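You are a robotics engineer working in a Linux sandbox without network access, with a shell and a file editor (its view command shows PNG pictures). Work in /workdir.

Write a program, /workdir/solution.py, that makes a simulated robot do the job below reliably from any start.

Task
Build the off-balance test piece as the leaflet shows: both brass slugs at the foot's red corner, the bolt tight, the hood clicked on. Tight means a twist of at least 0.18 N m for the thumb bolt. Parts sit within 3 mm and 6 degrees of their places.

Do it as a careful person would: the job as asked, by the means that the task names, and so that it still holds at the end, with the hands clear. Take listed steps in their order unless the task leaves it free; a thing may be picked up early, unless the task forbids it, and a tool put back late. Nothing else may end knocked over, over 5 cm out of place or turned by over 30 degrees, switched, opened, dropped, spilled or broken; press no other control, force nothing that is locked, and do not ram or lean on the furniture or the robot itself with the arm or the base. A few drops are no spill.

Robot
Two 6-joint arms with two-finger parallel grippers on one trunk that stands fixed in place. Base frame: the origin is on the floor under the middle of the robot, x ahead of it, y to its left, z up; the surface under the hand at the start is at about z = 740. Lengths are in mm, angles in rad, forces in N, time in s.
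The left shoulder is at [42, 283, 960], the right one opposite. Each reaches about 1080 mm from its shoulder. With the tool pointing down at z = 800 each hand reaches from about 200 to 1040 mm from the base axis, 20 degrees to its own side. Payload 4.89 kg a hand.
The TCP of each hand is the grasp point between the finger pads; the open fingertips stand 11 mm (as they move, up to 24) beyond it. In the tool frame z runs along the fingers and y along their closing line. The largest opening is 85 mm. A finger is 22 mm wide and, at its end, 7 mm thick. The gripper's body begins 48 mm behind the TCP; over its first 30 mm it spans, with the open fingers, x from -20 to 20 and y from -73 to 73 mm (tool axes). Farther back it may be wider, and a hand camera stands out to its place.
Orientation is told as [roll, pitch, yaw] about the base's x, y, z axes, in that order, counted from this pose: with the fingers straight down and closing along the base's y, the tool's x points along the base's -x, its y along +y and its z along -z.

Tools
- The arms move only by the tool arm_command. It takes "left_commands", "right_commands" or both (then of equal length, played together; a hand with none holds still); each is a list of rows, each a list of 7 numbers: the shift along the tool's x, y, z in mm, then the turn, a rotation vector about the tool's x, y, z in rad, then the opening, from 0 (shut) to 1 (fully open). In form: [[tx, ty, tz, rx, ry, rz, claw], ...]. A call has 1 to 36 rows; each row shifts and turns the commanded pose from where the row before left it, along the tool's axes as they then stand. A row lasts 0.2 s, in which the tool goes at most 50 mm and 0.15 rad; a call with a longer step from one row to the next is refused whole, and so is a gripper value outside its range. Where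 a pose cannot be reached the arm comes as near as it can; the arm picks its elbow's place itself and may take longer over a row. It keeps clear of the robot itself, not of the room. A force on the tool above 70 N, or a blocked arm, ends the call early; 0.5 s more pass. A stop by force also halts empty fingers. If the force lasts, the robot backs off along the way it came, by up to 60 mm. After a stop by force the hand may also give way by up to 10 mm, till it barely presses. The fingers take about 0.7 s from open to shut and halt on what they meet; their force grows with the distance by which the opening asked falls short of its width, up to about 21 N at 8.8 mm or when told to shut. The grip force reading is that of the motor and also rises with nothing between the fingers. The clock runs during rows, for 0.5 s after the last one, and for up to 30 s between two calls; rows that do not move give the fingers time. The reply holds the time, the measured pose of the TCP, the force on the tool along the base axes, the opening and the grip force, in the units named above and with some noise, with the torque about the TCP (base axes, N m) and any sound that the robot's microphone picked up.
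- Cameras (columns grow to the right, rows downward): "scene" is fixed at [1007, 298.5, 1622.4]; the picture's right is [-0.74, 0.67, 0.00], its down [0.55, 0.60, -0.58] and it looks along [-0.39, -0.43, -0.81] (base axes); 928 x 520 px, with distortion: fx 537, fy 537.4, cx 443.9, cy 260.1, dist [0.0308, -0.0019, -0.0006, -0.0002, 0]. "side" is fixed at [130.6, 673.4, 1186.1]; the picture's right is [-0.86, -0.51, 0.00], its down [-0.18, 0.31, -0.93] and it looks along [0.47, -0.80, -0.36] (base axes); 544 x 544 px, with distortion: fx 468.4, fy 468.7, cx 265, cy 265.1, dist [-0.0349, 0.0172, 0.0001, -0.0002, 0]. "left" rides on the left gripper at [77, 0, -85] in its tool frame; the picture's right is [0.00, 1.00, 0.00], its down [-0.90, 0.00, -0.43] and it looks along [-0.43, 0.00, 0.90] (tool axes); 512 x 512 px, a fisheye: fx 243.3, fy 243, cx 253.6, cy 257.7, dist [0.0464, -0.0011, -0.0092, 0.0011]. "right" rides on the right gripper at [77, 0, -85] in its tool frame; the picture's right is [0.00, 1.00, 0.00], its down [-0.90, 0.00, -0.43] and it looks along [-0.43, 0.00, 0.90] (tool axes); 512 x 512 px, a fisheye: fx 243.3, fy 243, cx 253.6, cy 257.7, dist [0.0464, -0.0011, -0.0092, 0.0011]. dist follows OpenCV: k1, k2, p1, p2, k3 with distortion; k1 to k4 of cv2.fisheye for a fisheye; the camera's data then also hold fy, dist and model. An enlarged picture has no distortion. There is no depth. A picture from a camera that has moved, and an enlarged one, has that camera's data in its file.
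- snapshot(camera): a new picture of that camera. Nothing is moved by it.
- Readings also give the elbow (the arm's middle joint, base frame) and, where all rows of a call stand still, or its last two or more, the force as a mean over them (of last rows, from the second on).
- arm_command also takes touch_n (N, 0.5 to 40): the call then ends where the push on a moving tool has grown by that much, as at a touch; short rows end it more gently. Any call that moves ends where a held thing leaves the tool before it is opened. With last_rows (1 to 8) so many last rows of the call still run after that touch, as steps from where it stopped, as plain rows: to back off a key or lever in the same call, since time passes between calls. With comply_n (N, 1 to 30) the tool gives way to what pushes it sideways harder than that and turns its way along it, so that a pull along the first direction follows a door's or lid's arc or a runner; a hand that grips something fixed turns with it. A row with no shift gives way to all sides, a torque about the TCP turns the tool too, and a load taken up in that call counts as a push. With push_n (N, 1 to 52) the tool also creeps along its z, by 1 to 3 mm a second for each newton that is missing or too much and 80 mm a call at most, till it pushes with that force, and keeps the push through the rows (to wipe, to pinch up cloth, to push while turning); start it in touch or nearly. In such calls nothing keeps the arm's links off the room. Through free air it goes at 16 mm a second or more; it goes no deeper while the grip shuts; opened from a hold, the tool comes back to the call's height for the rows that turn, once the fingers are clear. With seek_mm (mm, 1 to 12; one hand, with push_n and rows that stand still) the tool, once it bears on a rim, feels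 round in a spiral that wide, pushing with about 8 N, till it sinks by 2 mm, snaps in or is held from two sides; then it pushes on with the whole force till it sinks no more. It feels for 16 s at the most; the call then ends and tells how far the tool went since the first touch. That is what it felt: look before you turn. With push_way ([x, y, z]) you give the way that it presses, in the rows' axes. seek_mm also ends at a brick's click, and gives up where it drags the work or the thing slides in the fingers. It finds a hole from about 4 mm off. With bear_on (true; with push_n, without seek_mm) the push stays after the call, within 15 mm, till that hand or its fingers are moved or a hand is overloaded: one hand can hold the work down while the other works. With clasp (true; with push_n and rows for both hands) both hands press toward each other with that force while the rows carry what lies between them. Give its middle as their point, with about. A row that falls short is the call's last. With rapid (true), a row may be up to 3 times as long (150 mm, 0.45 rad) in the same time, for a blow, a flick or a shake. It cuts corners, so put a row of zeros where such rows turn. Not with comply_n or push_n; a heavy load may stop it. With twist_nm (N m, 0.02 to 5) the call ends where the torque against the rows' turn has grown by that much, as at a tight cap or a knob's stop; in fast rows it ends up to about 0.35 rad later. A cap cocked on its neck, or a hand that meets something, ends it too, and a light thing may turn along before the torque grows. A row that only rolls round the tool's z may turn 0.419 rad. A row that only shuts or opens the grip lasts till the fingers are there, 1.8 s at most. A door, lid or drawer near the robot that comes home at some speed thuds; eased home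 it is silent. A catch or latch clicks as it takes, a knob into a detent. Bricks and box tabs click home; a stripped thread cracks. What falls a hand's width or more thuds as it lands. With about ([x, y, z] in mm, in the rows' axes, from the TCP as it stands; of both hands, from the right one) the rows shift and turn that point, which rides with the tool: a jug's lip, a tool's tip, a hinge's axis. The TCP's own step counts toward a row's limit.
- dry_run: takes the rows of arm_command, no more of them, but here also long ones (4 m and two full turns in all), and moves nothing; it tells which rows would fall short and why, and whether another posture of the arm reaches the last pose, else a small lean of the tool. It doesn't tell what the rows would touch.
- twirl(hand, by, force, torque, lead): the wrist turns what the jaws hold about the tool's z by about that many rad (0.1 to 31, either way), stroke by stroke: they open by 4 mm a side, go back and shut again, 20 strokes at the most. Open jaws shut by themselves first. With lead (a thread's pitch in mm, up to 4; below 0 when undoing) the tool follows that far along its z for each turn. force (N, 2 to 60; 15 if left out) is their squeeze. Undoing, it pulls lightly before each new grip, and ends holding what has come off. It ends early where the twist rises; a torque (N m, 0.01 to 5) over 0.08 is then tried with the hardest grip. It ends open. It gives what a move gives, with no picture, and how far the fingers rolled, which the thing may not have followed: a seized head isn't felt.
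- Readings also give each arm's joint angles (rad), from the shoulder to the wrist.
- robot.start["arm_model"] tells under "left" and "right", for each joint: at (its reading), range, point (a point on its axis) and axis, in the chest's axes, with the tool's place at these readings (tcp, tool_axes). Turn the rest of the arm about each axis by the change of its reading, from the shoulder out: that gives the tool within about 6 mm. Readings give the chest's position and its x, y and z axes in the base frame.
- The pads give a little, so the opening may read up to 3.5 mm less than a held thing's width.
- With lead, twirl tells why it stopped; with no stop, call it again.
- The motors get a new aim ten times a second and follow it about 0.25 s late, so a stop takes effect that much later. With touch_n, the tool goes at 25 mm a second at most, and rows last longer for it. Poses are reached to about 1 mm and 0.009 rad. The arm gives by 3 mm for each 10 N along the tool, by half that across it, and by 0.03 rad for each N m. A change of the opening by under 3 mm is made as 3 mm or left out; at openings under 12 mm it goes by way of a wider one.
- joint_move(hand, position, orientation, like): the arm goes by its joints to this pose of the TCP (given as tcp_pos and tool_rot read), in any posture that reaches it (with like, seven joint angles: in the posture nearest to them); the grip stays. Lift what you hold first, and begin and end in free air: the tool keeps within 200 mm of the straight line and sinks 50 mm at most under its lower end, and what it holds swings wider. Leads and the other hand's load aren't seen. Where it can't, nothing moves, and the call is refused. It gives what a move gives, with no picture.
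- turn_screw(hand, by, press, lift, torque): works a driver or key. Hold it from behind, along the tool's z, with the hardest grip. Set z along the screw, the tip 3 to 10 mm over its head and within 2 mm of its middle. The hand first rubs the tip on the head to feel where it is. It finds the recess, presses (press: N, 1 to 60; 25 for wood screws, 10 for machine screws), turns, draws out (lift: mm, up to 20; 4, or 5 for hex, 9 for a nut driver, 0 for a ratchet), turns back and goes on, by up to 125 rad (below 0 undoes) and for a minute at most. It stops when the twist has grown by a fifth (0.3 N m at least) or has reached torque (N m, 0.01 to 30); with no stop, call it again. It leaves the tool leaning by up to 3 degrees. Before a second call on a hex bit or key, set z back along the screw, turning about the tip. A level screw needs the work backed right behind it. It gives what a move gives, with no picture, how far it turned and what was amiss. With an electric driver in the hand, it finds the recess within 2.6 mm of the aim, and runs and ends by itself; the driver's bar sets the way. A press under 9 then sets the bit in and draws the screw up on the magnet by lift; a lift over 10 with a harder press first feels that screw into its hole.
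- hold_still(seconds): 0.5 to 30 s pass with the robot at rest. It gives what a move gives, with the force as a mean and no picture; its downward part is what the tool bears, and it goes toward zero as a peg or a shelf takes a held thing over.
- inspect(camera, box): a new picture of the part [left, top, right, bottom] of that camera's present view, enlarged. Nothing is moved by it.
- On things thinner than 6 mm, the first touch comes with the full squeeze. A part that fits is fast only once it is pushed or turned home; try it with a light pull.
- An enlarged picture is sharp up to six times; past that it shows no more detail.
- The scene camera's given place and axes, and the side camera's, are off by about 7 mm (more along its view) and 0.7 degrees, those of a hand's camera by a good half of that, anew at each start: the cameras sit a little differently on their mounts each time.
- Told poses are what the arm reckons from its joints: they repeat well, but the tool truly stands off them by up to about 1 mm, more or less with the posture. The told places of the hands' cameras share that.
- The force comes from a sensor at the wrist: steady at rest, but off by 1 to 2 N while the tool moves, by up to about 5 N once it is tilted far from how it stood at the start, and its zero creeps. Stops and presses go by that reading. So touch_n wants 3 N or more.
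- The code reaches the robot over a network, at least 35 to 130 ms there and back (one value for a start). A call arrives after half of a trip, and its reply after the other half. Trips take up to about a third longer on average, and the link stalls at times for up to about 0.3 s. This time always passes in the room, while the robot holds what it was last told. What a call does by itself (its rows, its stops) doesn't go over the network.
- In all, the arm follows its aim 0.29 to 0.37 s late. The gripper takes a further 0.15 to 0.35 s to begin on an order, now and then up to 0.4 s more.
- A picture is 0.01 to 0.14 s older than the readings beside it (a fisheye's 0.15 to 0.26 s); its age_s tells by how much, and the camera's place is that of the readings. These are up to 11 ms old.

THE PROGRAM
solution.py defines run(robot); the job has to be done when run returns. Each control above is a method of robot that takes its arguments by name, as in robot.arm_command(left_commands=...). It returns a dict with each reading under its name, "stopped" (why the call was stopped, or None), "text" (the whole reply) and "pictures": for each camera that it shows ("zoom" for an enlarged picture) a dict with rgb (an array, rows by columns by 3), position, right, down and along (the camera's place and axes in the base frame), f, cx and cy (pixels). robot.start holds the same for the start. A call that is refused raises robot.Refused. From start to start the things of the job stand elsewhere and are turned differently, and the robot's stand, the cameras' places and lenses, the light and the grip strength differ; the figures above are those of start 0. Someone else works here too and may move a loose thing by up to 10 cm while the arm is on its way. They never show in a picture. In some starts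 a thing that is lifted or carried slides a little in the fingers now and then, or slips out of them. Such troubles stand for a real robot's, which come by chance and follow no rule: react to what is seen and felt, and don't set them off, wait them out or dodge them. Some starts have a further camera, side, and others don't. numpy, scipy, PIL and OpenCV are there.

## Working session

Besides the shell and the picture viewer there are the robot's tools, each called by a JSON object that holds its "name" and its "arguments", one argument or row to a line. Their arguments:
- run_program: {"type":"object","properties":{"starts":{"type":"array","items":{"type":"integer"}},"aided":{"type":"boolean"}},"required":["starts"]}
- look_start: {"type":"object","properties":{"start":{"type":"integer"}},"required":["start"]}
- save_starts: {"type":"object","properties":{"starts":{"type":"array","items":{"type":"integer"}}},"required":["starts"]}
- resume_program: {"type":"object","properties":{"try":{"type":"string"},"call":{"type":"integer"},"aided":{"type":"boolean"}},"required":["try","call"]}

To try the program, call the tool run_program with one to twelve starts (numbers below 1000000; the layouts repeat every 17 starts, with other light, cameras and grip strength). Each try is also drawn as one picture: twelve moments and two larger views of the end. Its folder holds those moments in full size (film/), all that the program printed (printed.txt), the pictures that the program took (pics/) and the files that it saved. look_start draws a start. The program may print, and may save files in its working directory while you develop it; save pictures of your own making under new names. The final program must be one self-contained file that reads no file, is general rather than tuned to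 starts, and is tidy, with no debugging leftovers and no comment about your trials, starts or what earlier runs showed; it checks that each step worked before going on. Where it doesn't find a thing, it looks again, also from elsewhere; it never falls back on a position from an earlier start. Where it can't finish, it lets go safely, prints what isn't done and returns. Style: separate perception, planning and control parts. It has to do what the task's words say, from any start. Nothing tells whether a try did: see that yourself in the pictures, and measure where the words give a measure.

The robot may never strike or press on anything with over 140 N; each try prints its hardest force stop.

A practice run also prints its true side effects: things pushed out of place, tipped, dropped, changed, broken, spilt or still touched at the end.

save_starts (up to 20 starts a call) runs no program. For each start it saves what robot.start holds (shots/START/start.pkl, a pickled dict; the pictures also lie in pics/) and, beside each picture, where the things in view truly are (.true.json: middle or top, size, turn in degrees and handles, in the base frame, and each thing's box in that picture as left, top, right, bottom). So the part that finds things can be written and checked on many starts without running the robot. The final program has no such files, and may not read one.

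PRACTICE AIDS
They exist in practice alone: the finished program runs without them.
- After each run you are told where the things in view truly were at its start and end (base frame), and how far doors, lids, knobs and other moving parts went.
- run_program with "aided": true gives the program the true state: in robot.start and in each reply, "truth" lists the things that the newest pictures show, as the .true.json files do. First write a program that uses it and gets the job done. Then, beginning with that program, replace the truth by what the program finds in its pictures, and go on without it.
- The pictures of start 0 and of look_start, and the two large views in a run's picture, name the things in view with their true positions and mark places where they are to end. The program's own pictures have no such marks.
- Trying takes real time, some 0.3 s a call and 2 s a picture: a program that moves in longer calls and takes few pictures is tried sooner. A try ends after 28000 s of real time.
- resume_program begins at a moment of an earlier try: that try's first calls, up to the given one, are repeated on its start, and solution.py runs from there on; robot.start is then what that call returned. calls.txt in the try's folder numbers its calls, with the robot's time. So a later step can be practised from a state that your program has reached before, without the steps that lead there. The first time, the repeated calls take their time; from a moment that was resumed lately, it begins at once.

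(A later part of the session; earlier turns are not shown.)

View /workdir/pics/sc0.png

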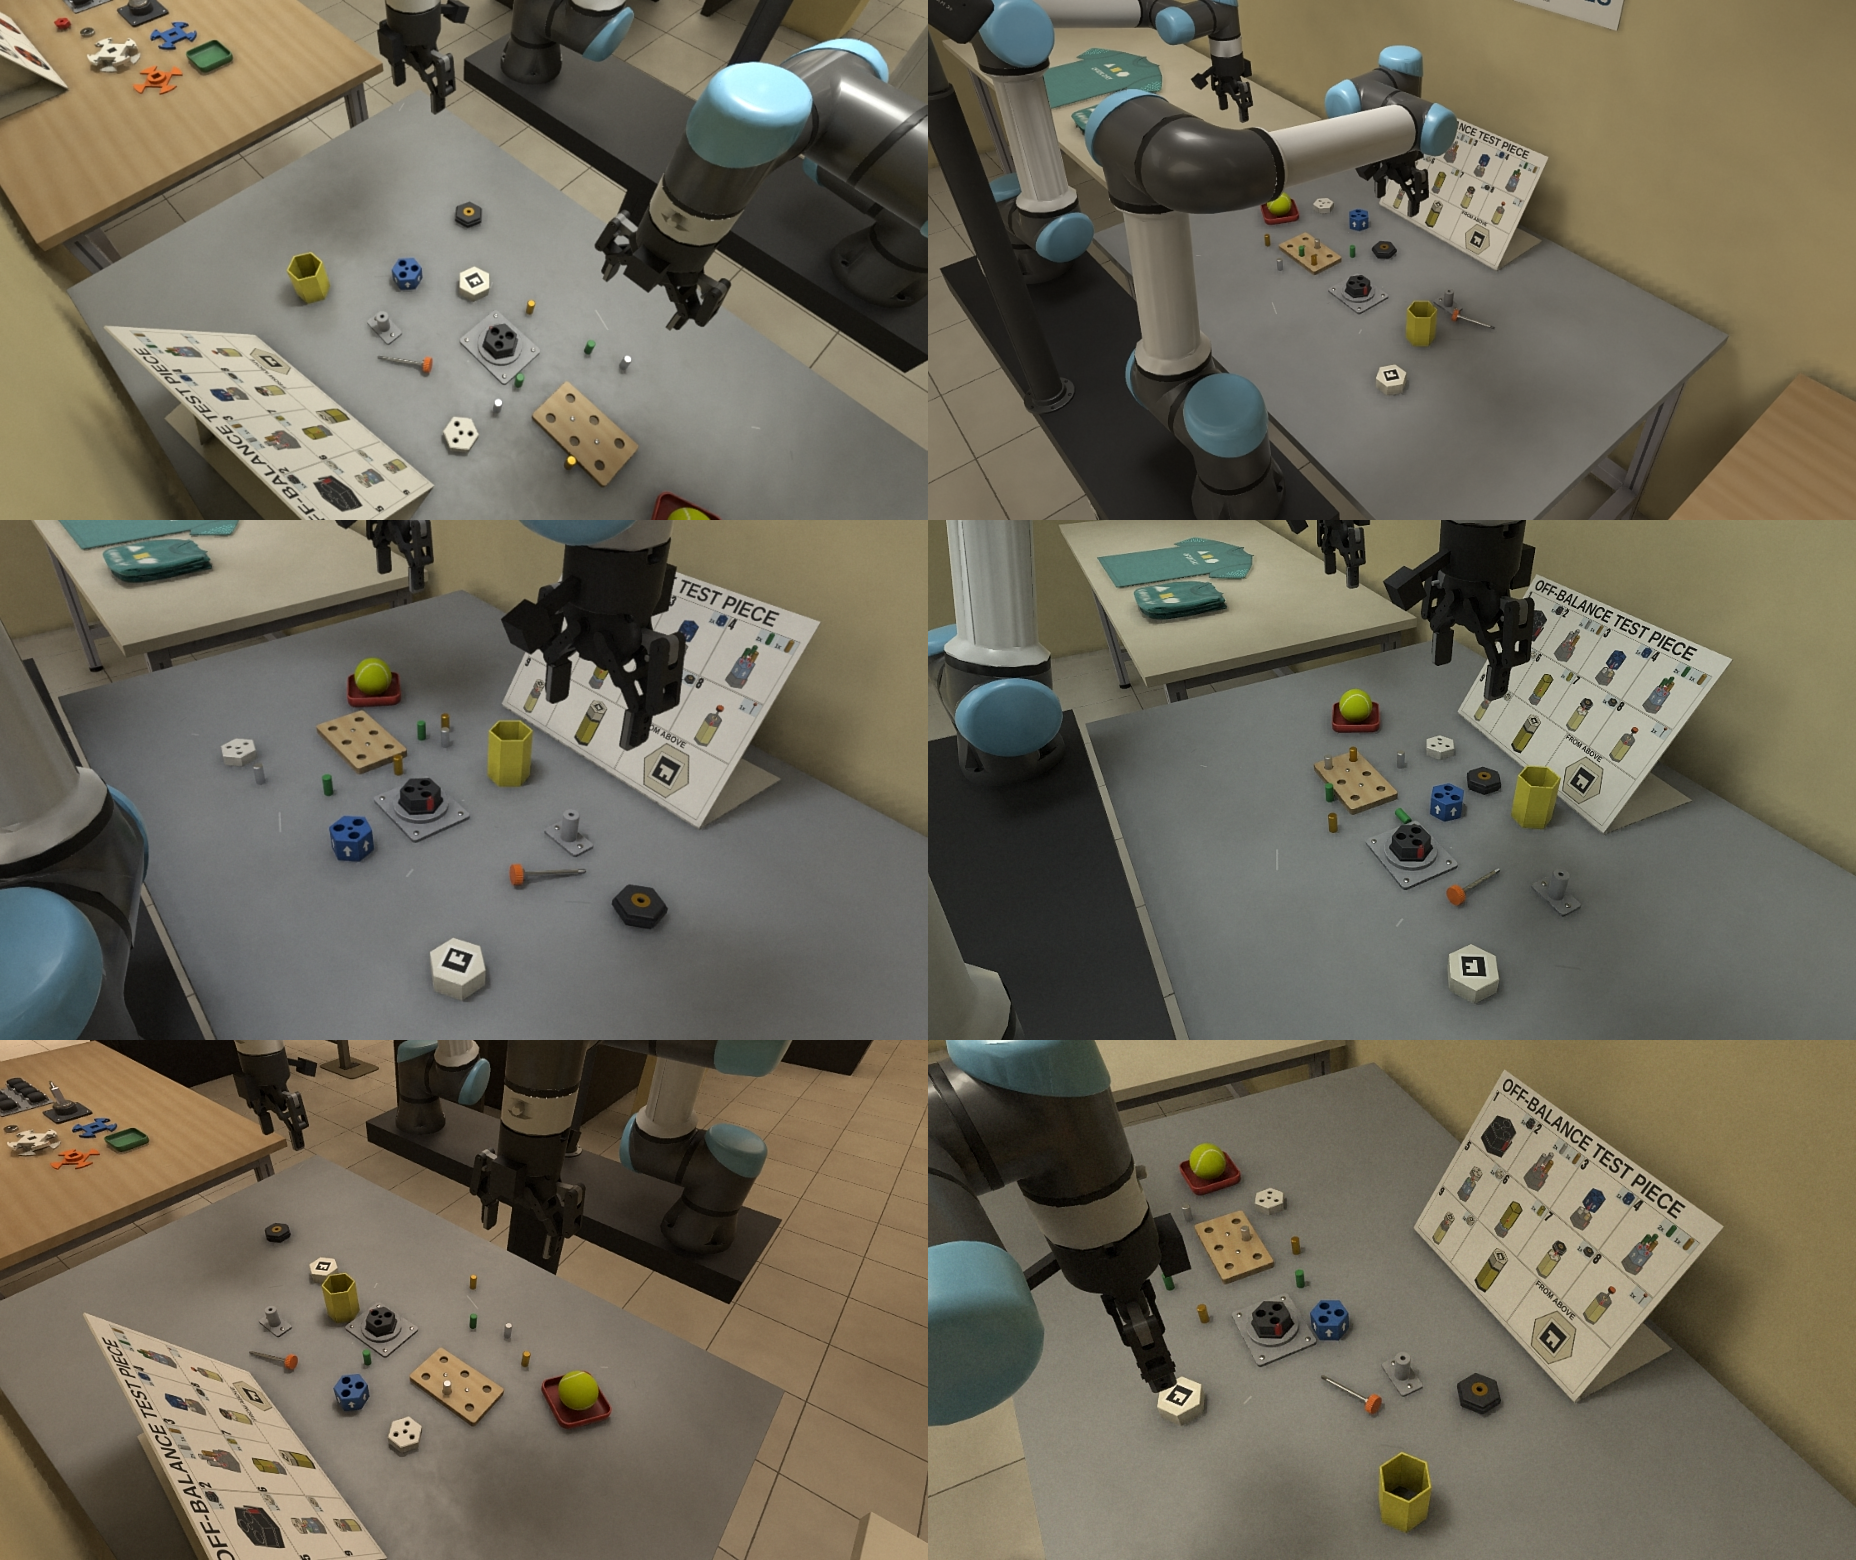

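View /workdir/pics/sc6.png

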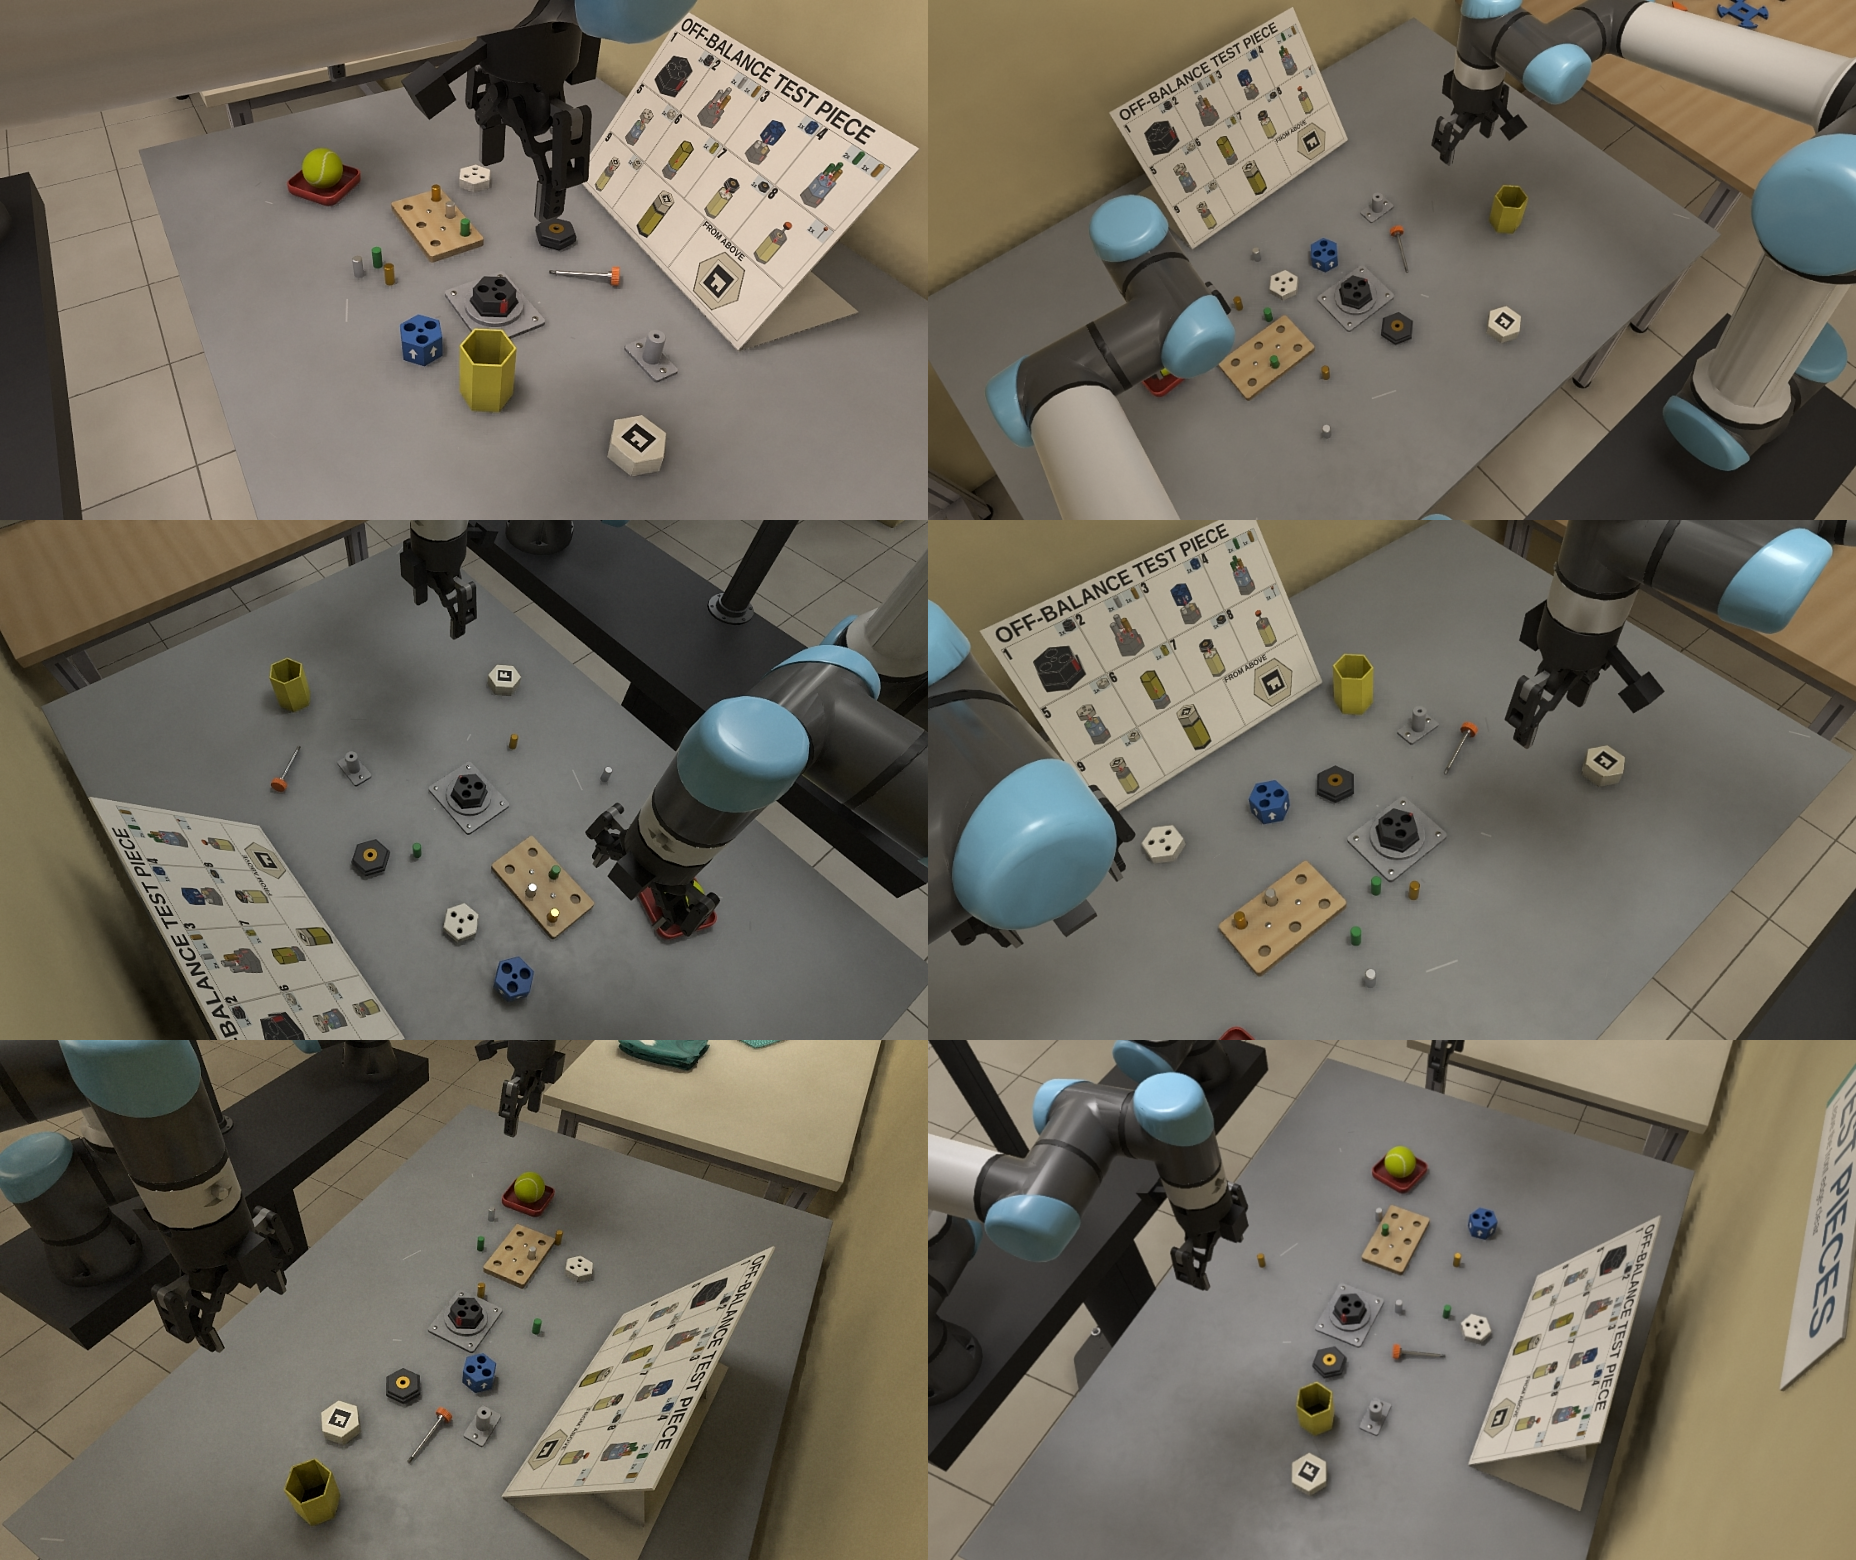

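View /workdir/pics/sc12.png

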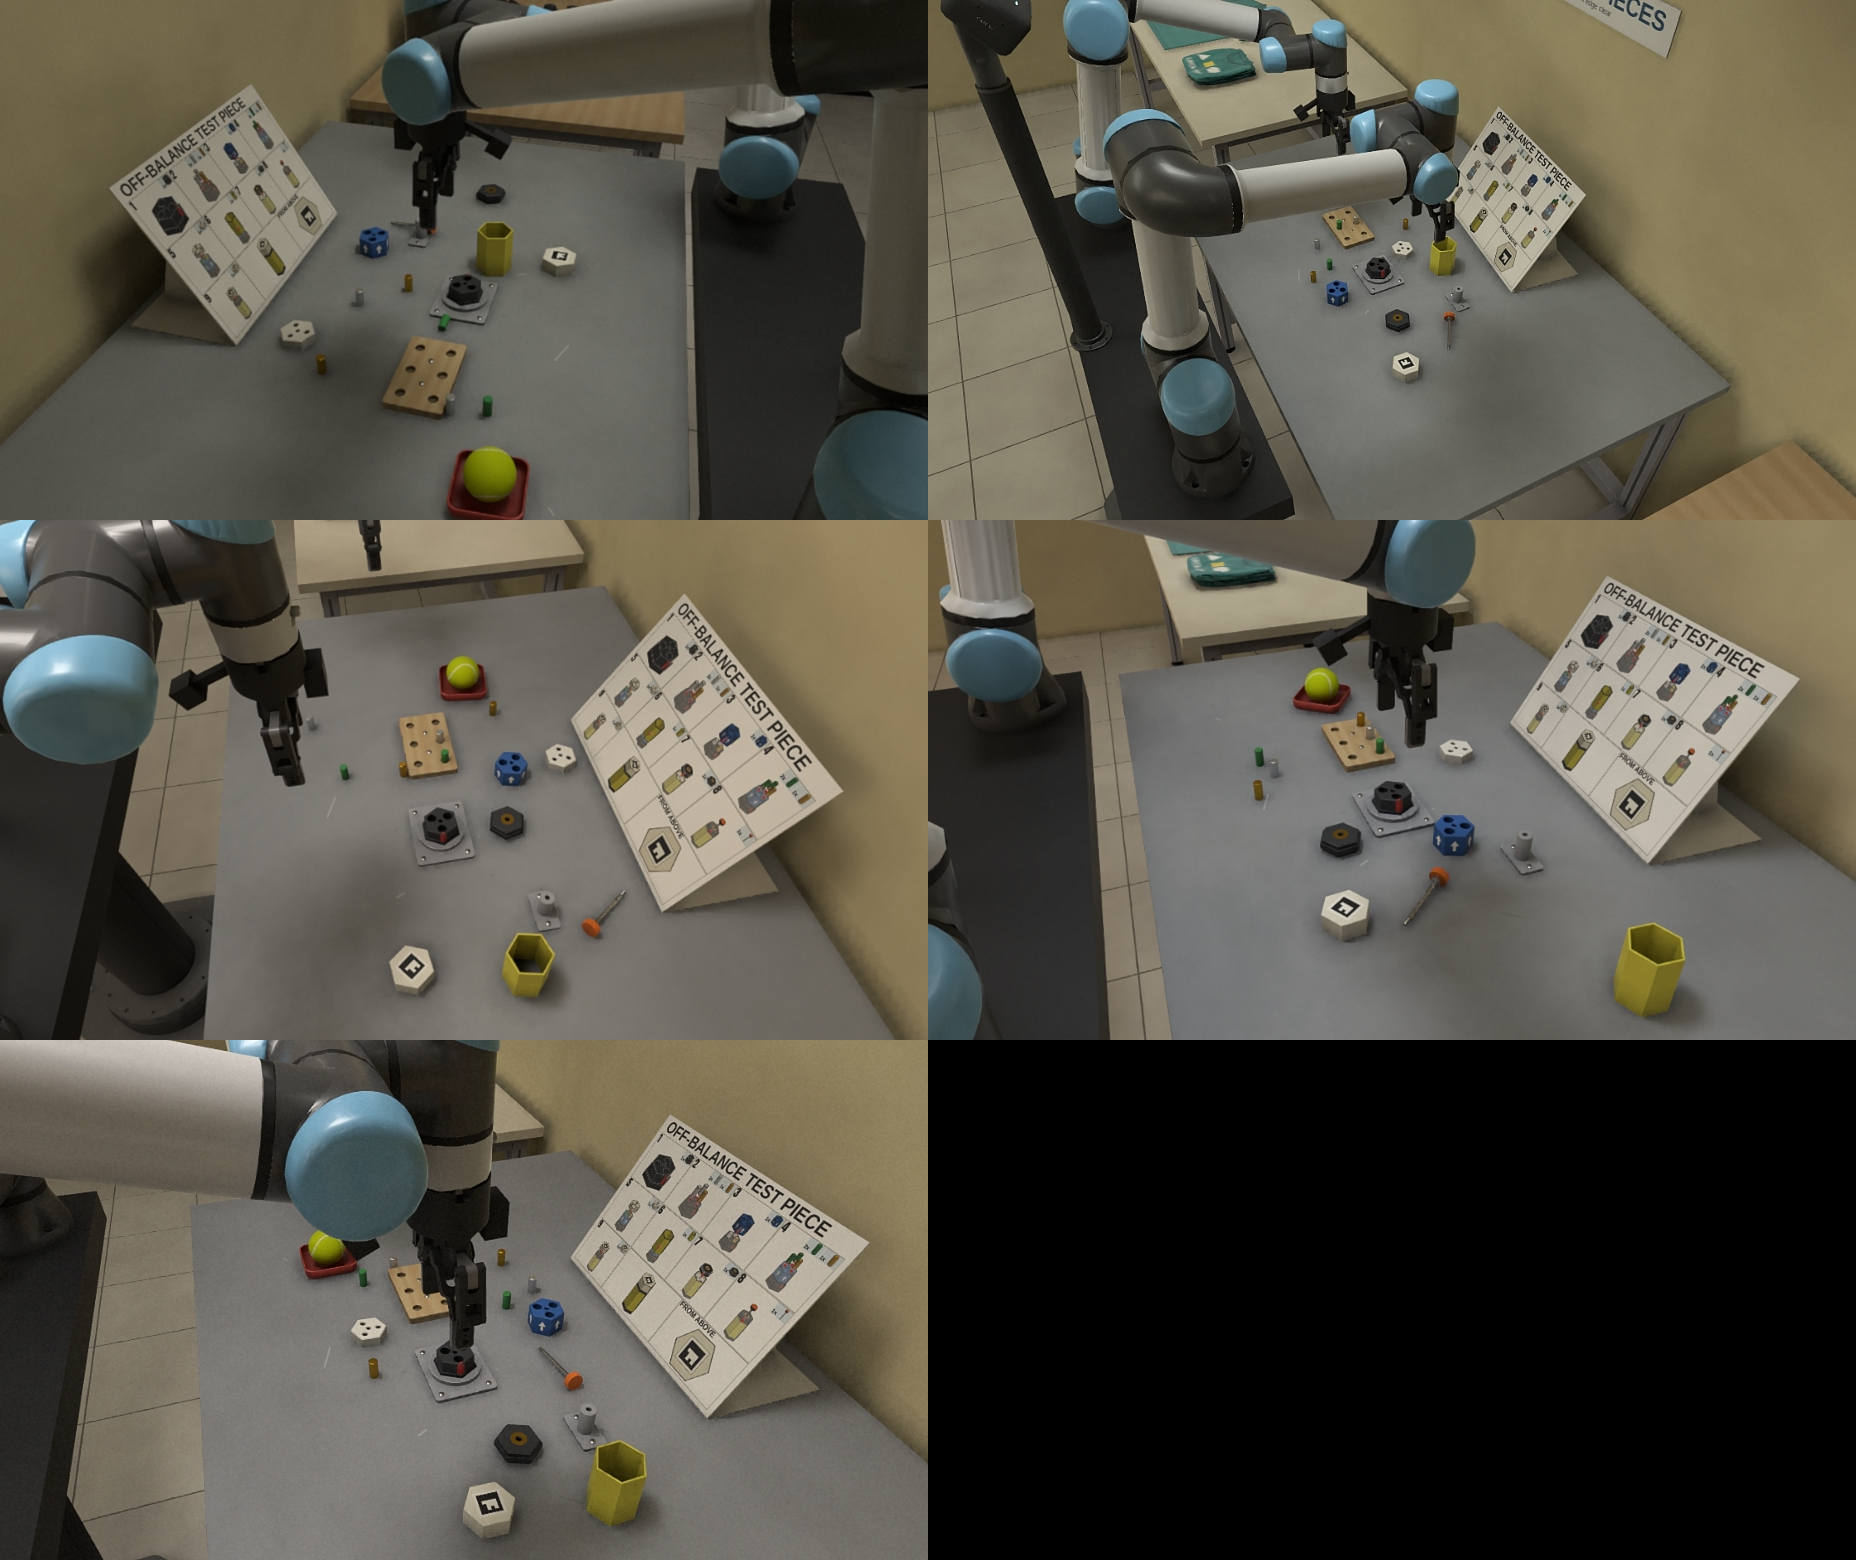

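```bash
cd /workdir; cat > solution.py <<'E'
import numpy as np
from PIL import Image
def run(robot):
    print([m for m in dir(robot) if not m.startswith('_')])
    boxes={'all':[580,50,880,350],'a':[640,60,740,160],'b':[690,80,790,180],'c':[750,120,870,240],'d':[590,120,700,230],'e':[660,150,780,270],'f':[670,220,790,340],'g':[620,180,720,280],'foot':[415,235,515,335],'car':[490,280,570,360],'rack':[385,170,485,270],'stand':[560,295,630,365],'bolt':[460,330,540,410],'hood':[380,355,460,435],'end':[380,285,450,355],'sl':[670,395,780,505],'keep':[495,200,560,265]}
    for k,b in boxes.items():
        r=robot.inspect(camera='scene',box=b)
        p=r['pictures']['zoom']
        print(k,p['rgb'].shape,{a:b for a,b in p.items() if a!='rgb'}, r['t'] if 't' in r else None)
        Image.fromarray(p['rgb']).save(f'z_{k}.png')
    print(r['text'])
E
```

```text
(no output)
```

{"name": "run_program", "arguments": {
  "starts": [15]
}}

```text
start 15: the program ran to its end; ended at 6 s after 17 calls; force stops 0; side effects: none; picture: runs/002_start15/film.png
truly, at the start (base frame, mm): brass slug middle [407.0, 101.0, 756.0], turned -137.0 degrees; aluminium slug middle [445.0, 155.0, 756.0], turned 170.0 degrees; aluminium slug middle [630.0, 200.0, 761.0], turned -90.0 degrees; brass slug middle [630.0, 250.0, 761.0], turned -90.0 degrees; green plastic slug middle [430.0, 198.0, 756.0], turned -127.0 degrees; green plastic slug middle [630.0, 150.0, 761.0], turned -90.0 degrees; slug carrier middle [647.0, -109.0, 759.0], turned 98.0 degrees; slug keeper middle [755.0, 110.0, 750.0], turned -155.0 degrees; six-sided sleeve middle [732.0, -423.0, 781.0], turned -5.0 degrees; end plate middle [494.0, -55.0, 751.0], turned 65.0 degrees; thumb bolt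 middle [559.0, -205.0, 748.0], turned -142.0 degrees; marker hood middle [453.0, -204.0, 753.0], turned -56.0 degrees; tennis ball middle [596.0, 384.0, 777.0], turned 53.0 degrees; test piece foot middle [595.0, 0.0, 762.0], turned -90.0 degrees; small red dish middle [596.0, 384.0, 750.0], turned -127.0 degrees
truly, at the end (base frame, mm): brass slug middle [407.0, 101.0, 756.0], turned -137.0 degrees; aluminium slug middle [445.0, 155.0, 756.0], turned 170.0 degrees; aluminium slug middle [630.0, 200.0, 761.0], turned -90.0 degrees; brass slug middle [630.0, 250.0, 761.0], turned -90.0 degrees; green plastic slug middle [430.0, 198.0, 756.0], turned -127.0 degrees; green plastic slug middle [630.0, 150.0, 761.0], turned -90.0 degrees; slug carrier middle [647.0, -109.0, 759.0], turned 98.0 degrees; slug keeper middle [755.0, 110.0, 750.0], turned -155.0 degrees; six-sided sleeve middle [732.0, -423.0, 781.0], turned -5.0 degrees; end plate middle [494.0, -55.0, 751.0], turned 65.0 degrees; thumb bolt middle [559.0, -205.0, 748.0], turned -142.0 degrees; marker hood middle [453.0, -204.0, 753.0], turned -56.0 degrees; tennis ball middle [596.0, 384.0, 777.0], turned 53.0 degrees; test piece foot middle [595.0, 0.0, 762.0], turned -90.0 degrees; small red dish middle [596.0, 384.0, 750.0], turned -127.0 degrees
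, -0.8277]), 'along': array([ 0.2856,  0.7769, -0.5612]), 'f': 3673.2, 'cx': -707.2, 'cy': 414.9, 'age_s': 0.035} None
foot (518, 928, 3) {'position': array([ 268.2, -814.2, 1380.8]), 'right': array([ 0.9386, -0.345 ,  0.    ]), 'down': array([-0.1936, -0.5267, -0.8277]), 'along': array([ 0.2856,  0.7769, -0.5612]), 'f': 3664.1, 'cx': 354.5, 'cy': 130.1, 'age_s': 0.029} None
car (518, 928, 3) {'position': array([ 268.2, -814.2, 1380.8]), 'right': array([ 0.9386, -0.345 ,  0.    ]), 'down': array([-0.1936, -0.5267, -0.8277]), 'along': array([ 0.2856,  0.7769, -0.5612]), 'f': 4583.9, 'cx': -94.1, 'cy': -129.1, 'age_s': 0.02} None
rack (518, 928, 3) {'position': array([ 268.2, -814.2, 1380.8]), 'right': array([ 0.9386, -0.345 ,  0.    ]), 'down': array([-0.1936, -0.5267, -0.8277]), 'along': array([ 0.2856,  0.7769, -0.5612]), 'f': 3667.1, 'cx': 510.0, 'cy': 466.9, 'age_s': 0.022} None
stand (518, 928, 3) {'position': array([ 268.2, -814.2, 1380.8]), 'right': array([ 0.9386, -0.345 ,  0.    ]), 'down': array([-0.1936, -0.5267, -0.8277]), 'along': array([ 0.2856,  0.7769, -0.5612]), 'f': 5238.7, 'cx': -654.6, 'cy': -258.4, 'age_s': 0.033} None
bolt (518, 928, 3) {'position': array([ 268.2, -814.2, 1380.8]), 'right': array([ 0.9386, -0.345 ,  0.    ]), 'down': array([-0.1936, -0.5267, -0.8277]), 'along': array([ 0.2856,  0.7769, -0.5612]), 'f': 4588.6, 'cx': 99.9, 'cy': -453.6, 'age_s': 0.024} None
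hood (518, 928, 3) {'position': array([ 268.2, -814.2, 1380.8]), 'right': array([ 0.9386, -0.345 ,  0.    ]), 'down': array([-0.1936, -0.5267, -0.8277]), 'along': array([ 0.2856,  0.7769, -0.5612]), 'f': 4593.4, 'cx': 619.0, 'cy': -616.2, 'age_s': 0.025} None
end (518, 928, 3) {'position': array([ 268.2, -814.2, 1380.8]), 'right': array([ 0.9386, -0.345 ,  0.    ]), 'down': array([-0.1936, -0.5267, -0.8277]), 'along': array([ 0.2856,  0.7769, -0.5612]), 'f': 5232.6, 'cx': 677.9, 'cy': -184.1, 'age_s': 0.023} None
sl (518, 928, 3) {'position': array([ 268.2, -814.2, 1380.8]), 'right': array([ 0.9386, -0.345 ,  0.    ]), 'down': array([-0.1936, -0.5267, -0.8277]), 'along': array([ 0.2856,  0.7769, -0.5612]), 'f': 3346.3, 'cx': -858.3, 'cy': -634.3, 'age_s': 0.031} None
keep (518, 928, 3) {'position': array([ 268.2, -814.2, 1380.8]), 'right': array([ 0.9386, -0.345 ,  0.    ]), 'down': array([-0.1936, -0.5267, -0.8277]), 'along': array([ 0.2856,  0.7769, -0.5612]), 'f': 5645.3, 'cx': -203.5, 'cy': 479.4, 'age_s': 0.042} None
7.99 times; it has an f, cx and cy of its own
```

```bash
cd /workdir; ls runs/002_start15 runs/002_start15/*; head -c 1500 runs/002_start15/printed.txt; cat runs/002_start15/calls.txt | head -5
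```

```text
runs/002_start15/calls.txt
runs/002_start15/film.png
runs/002_start15/printed.txt
runs/002_start15/solution.py
runs/002_start15/z_a.png
runs/002_start15/z_all.png
runs/002_start15/z_b.png
runs/002_start15/z_bolt.png
runs/002_start15/z_c.png
runs/002_start15/z_car.png
runs/002_start15/z_d.png
runs/002_start15/z_e.png
runs/002_start15/z_end.png
runs/002_start15/z_f.png
runs/002_start15/z_foot.png
runs/002_start15/z_g.png
runs/002_start15/z_hood.png
runs/002_start15/z_keep.png
runs/002_start15/z_rack.png
runs/002_start15/z_sl.png
runs/002_start15/z_stand.png

runs/002_start15:
calls.txt
film
film.png
pics
printed.txt
solution.py
z_a.png
z_all.png
z_b.png
z_bolt.png
z_c.png
z_car.png
z_d.png
z_e.png
z_end.png
z_f.png
z_foot.png
z_g.png
z_hood.png
z_keep.png
z_rack.png
z_sl.png
z_stand.png

runs/002_start15/film:
00_0s.png
01_0s.png
02_0s.png
03_5s.png
04_5s.png
05_5s.png
06_5s.png
07_5s.png
08_5s.png
09_6s.png
10_6s.png
11_6s.png

runs/002_start15/pics:
000_left.json
000_left.png
000_right.json
000_right.png
000_scene.json
000_scene.png
000_side.json
000_side.png
001_zoom.json
001_zoom.png
002_zoom.json
002_zoom.png
003_zoom.json
003_zoom.png
004_zoom.json
004_zoom.png
005_zoom.json
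005_zoom.png
006_zoom.json
006_zoom.png
007_zoom.json
007_zoom.png
008_zoom.json
008_zoom.png
009_zoom.json
009_zoom.png
010_zoom.json
010_zoom.png
011_zoom.json
011_zoom.png
012_zoom.json
012_zoom.png
013_zoom.json
013_zoom.png
014_zoom.json
014_zoom.png
015_zoom.json
015_zoom.png
017_zoom.json
017_zoom.png
018_zoom.json
018_zoom.png
['Refused', 'start']
all (518, 928, 3) {'position': array([ 268.2, -814.2, 1380.8]), 'right': array([ 0.9386, -0.345 ,  0.    ]), 'down': array([-0.1936, -0.5267, -0.8277]), 'along': array([ 0.2856,  0.7769, -0.5612]), 'f': 1225.8, 'cx': 97.3, 'cy': 362.6, 'age_s': 0.031} None
a (518, 928, 3) {'position': array([ 268.2, -814.2, 1380.8]), 'right': array([ 0.9386, -0.345 ,  0.    ]), 'down': array([-0.1936, -0.5267, -0.8277]), 'along': array([ 0.2856,  0.7769, -0.5612]), 'f': 3679.3, 'cx': -810.6, 'cy': 1035.8, 'age_s': 0.025} None
b (518, 928, 3) {'position': array([ 268.2, -814.2, 1380.8]), 'right': array([ 0.9386, -0.345 ,  0.    ]), 'down': array([-0.1936, -0.5267, -0.8277]), 'along': array([ 0.2856,  0.7769, -0.5612]), 'f': 3679.3, 'cx': -1067.6, 'cy': 931.4, 'age_s': 0.039} None
c (518, 928, 3) {'position': array([ 268.2, -814.2, 1380.8]), 'right': array([ 0.9386, -0.345 ,  0.    ]), 'down': array([-0.1936, -0.5267, -0.8277]), 'along': array([ 0.2856,  0.7769, -0.5612]), 'f': 3072.9, 'cx': -1114.1, 'cy': 604.1, 'age_s': 0.034} None
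d (518, 928, 3) {'position': array([ 268.2, -814.2, 1380.8]), 'right': array([ 0.9386, -0.345 ,  0.    ]), 'down': array([-0.1936, -0.5267, -0.8277]), 'along': array([ 0.2856,  0.7769, -0.5612]), 'f': 3338.8, 'cx': -483.0, 'cy': 659.5, 'age_s': 0.028} None
e (518, 928, 3) {'position': array([ 268.2, -814.2, 1380.8]), 'right': array([ 0.9386, -0.345 ,  0.    ]), 'down': array([-0.1936, -0.5267, -0.8277]), 'along': array([ 0.2856,  0.7769, -0.5611 0.1 s inspect
2 0.5 s inspect
3 0.8 s inspect
4 1.2 s inspect
5 1.6 s inspect
```

View /workdir/runs/002_start15/film.png

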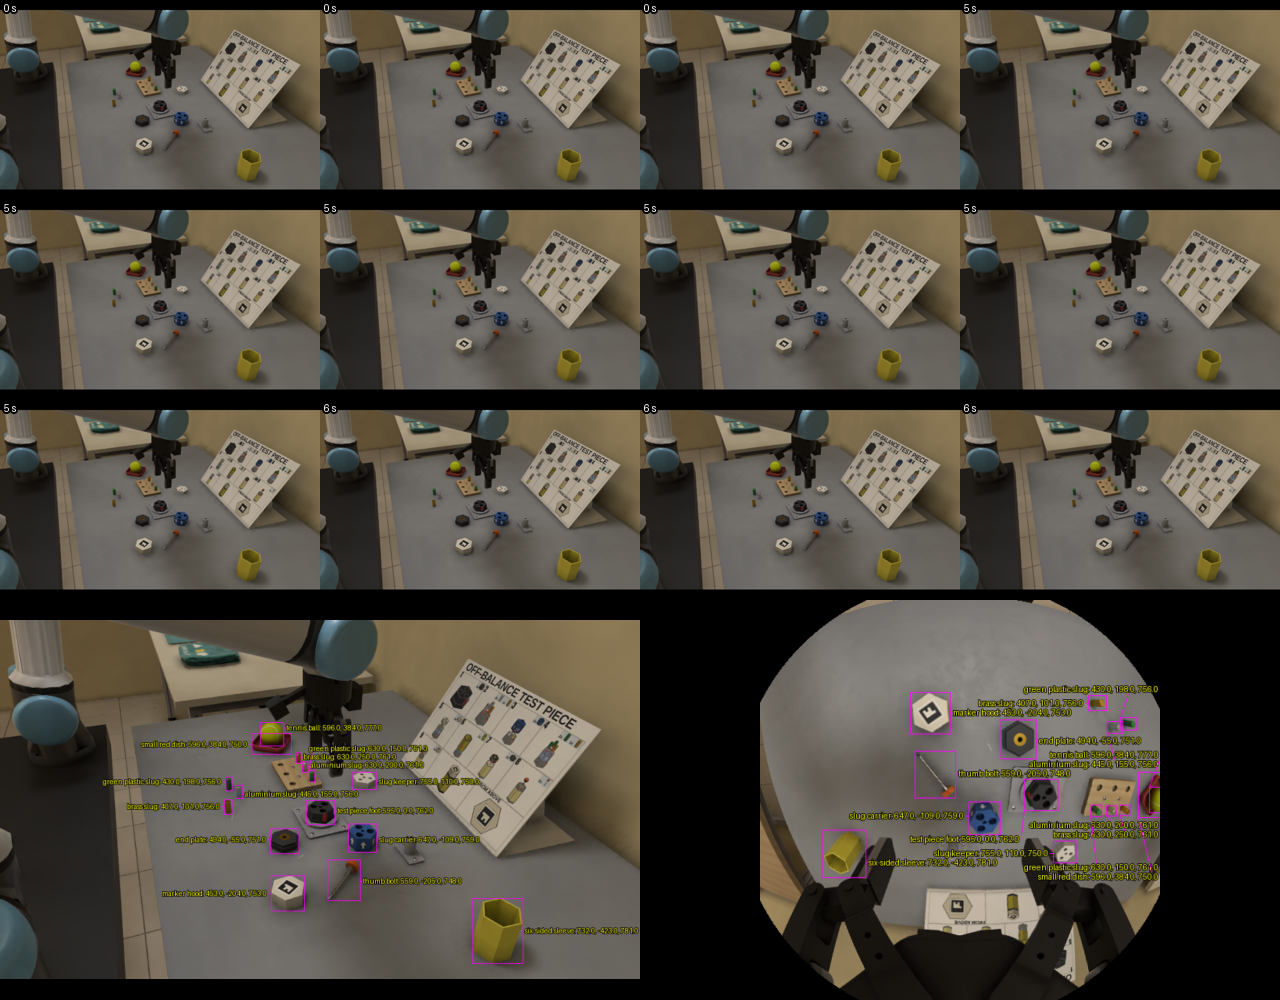

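```bash
cd /workdir; python3 -c "
import cv2,numpy as np
d='runs/002_start15/'
def M(ks,o):
    L=[cv2.imread(d+f'z_{k}.png') for k in ks]
    cv2.imwrite(o,np.vstack([np.hstack(L[j:j+2]) for j in range(0,len(L),2)]))
M('a b c d e f'.split(),'pics/leaf.png')
L=[cv2.imread(d+f'z_{k}.png')[:,205:723] for k in 'foot car rack stand bolt hood end sl keep'.split()]
cv2.imwrite('pics/parts.png',np.vstack([np.hstack(L[j:j+3]) for j in range(0,9,3)]))
"
```

```text
(no output)
```

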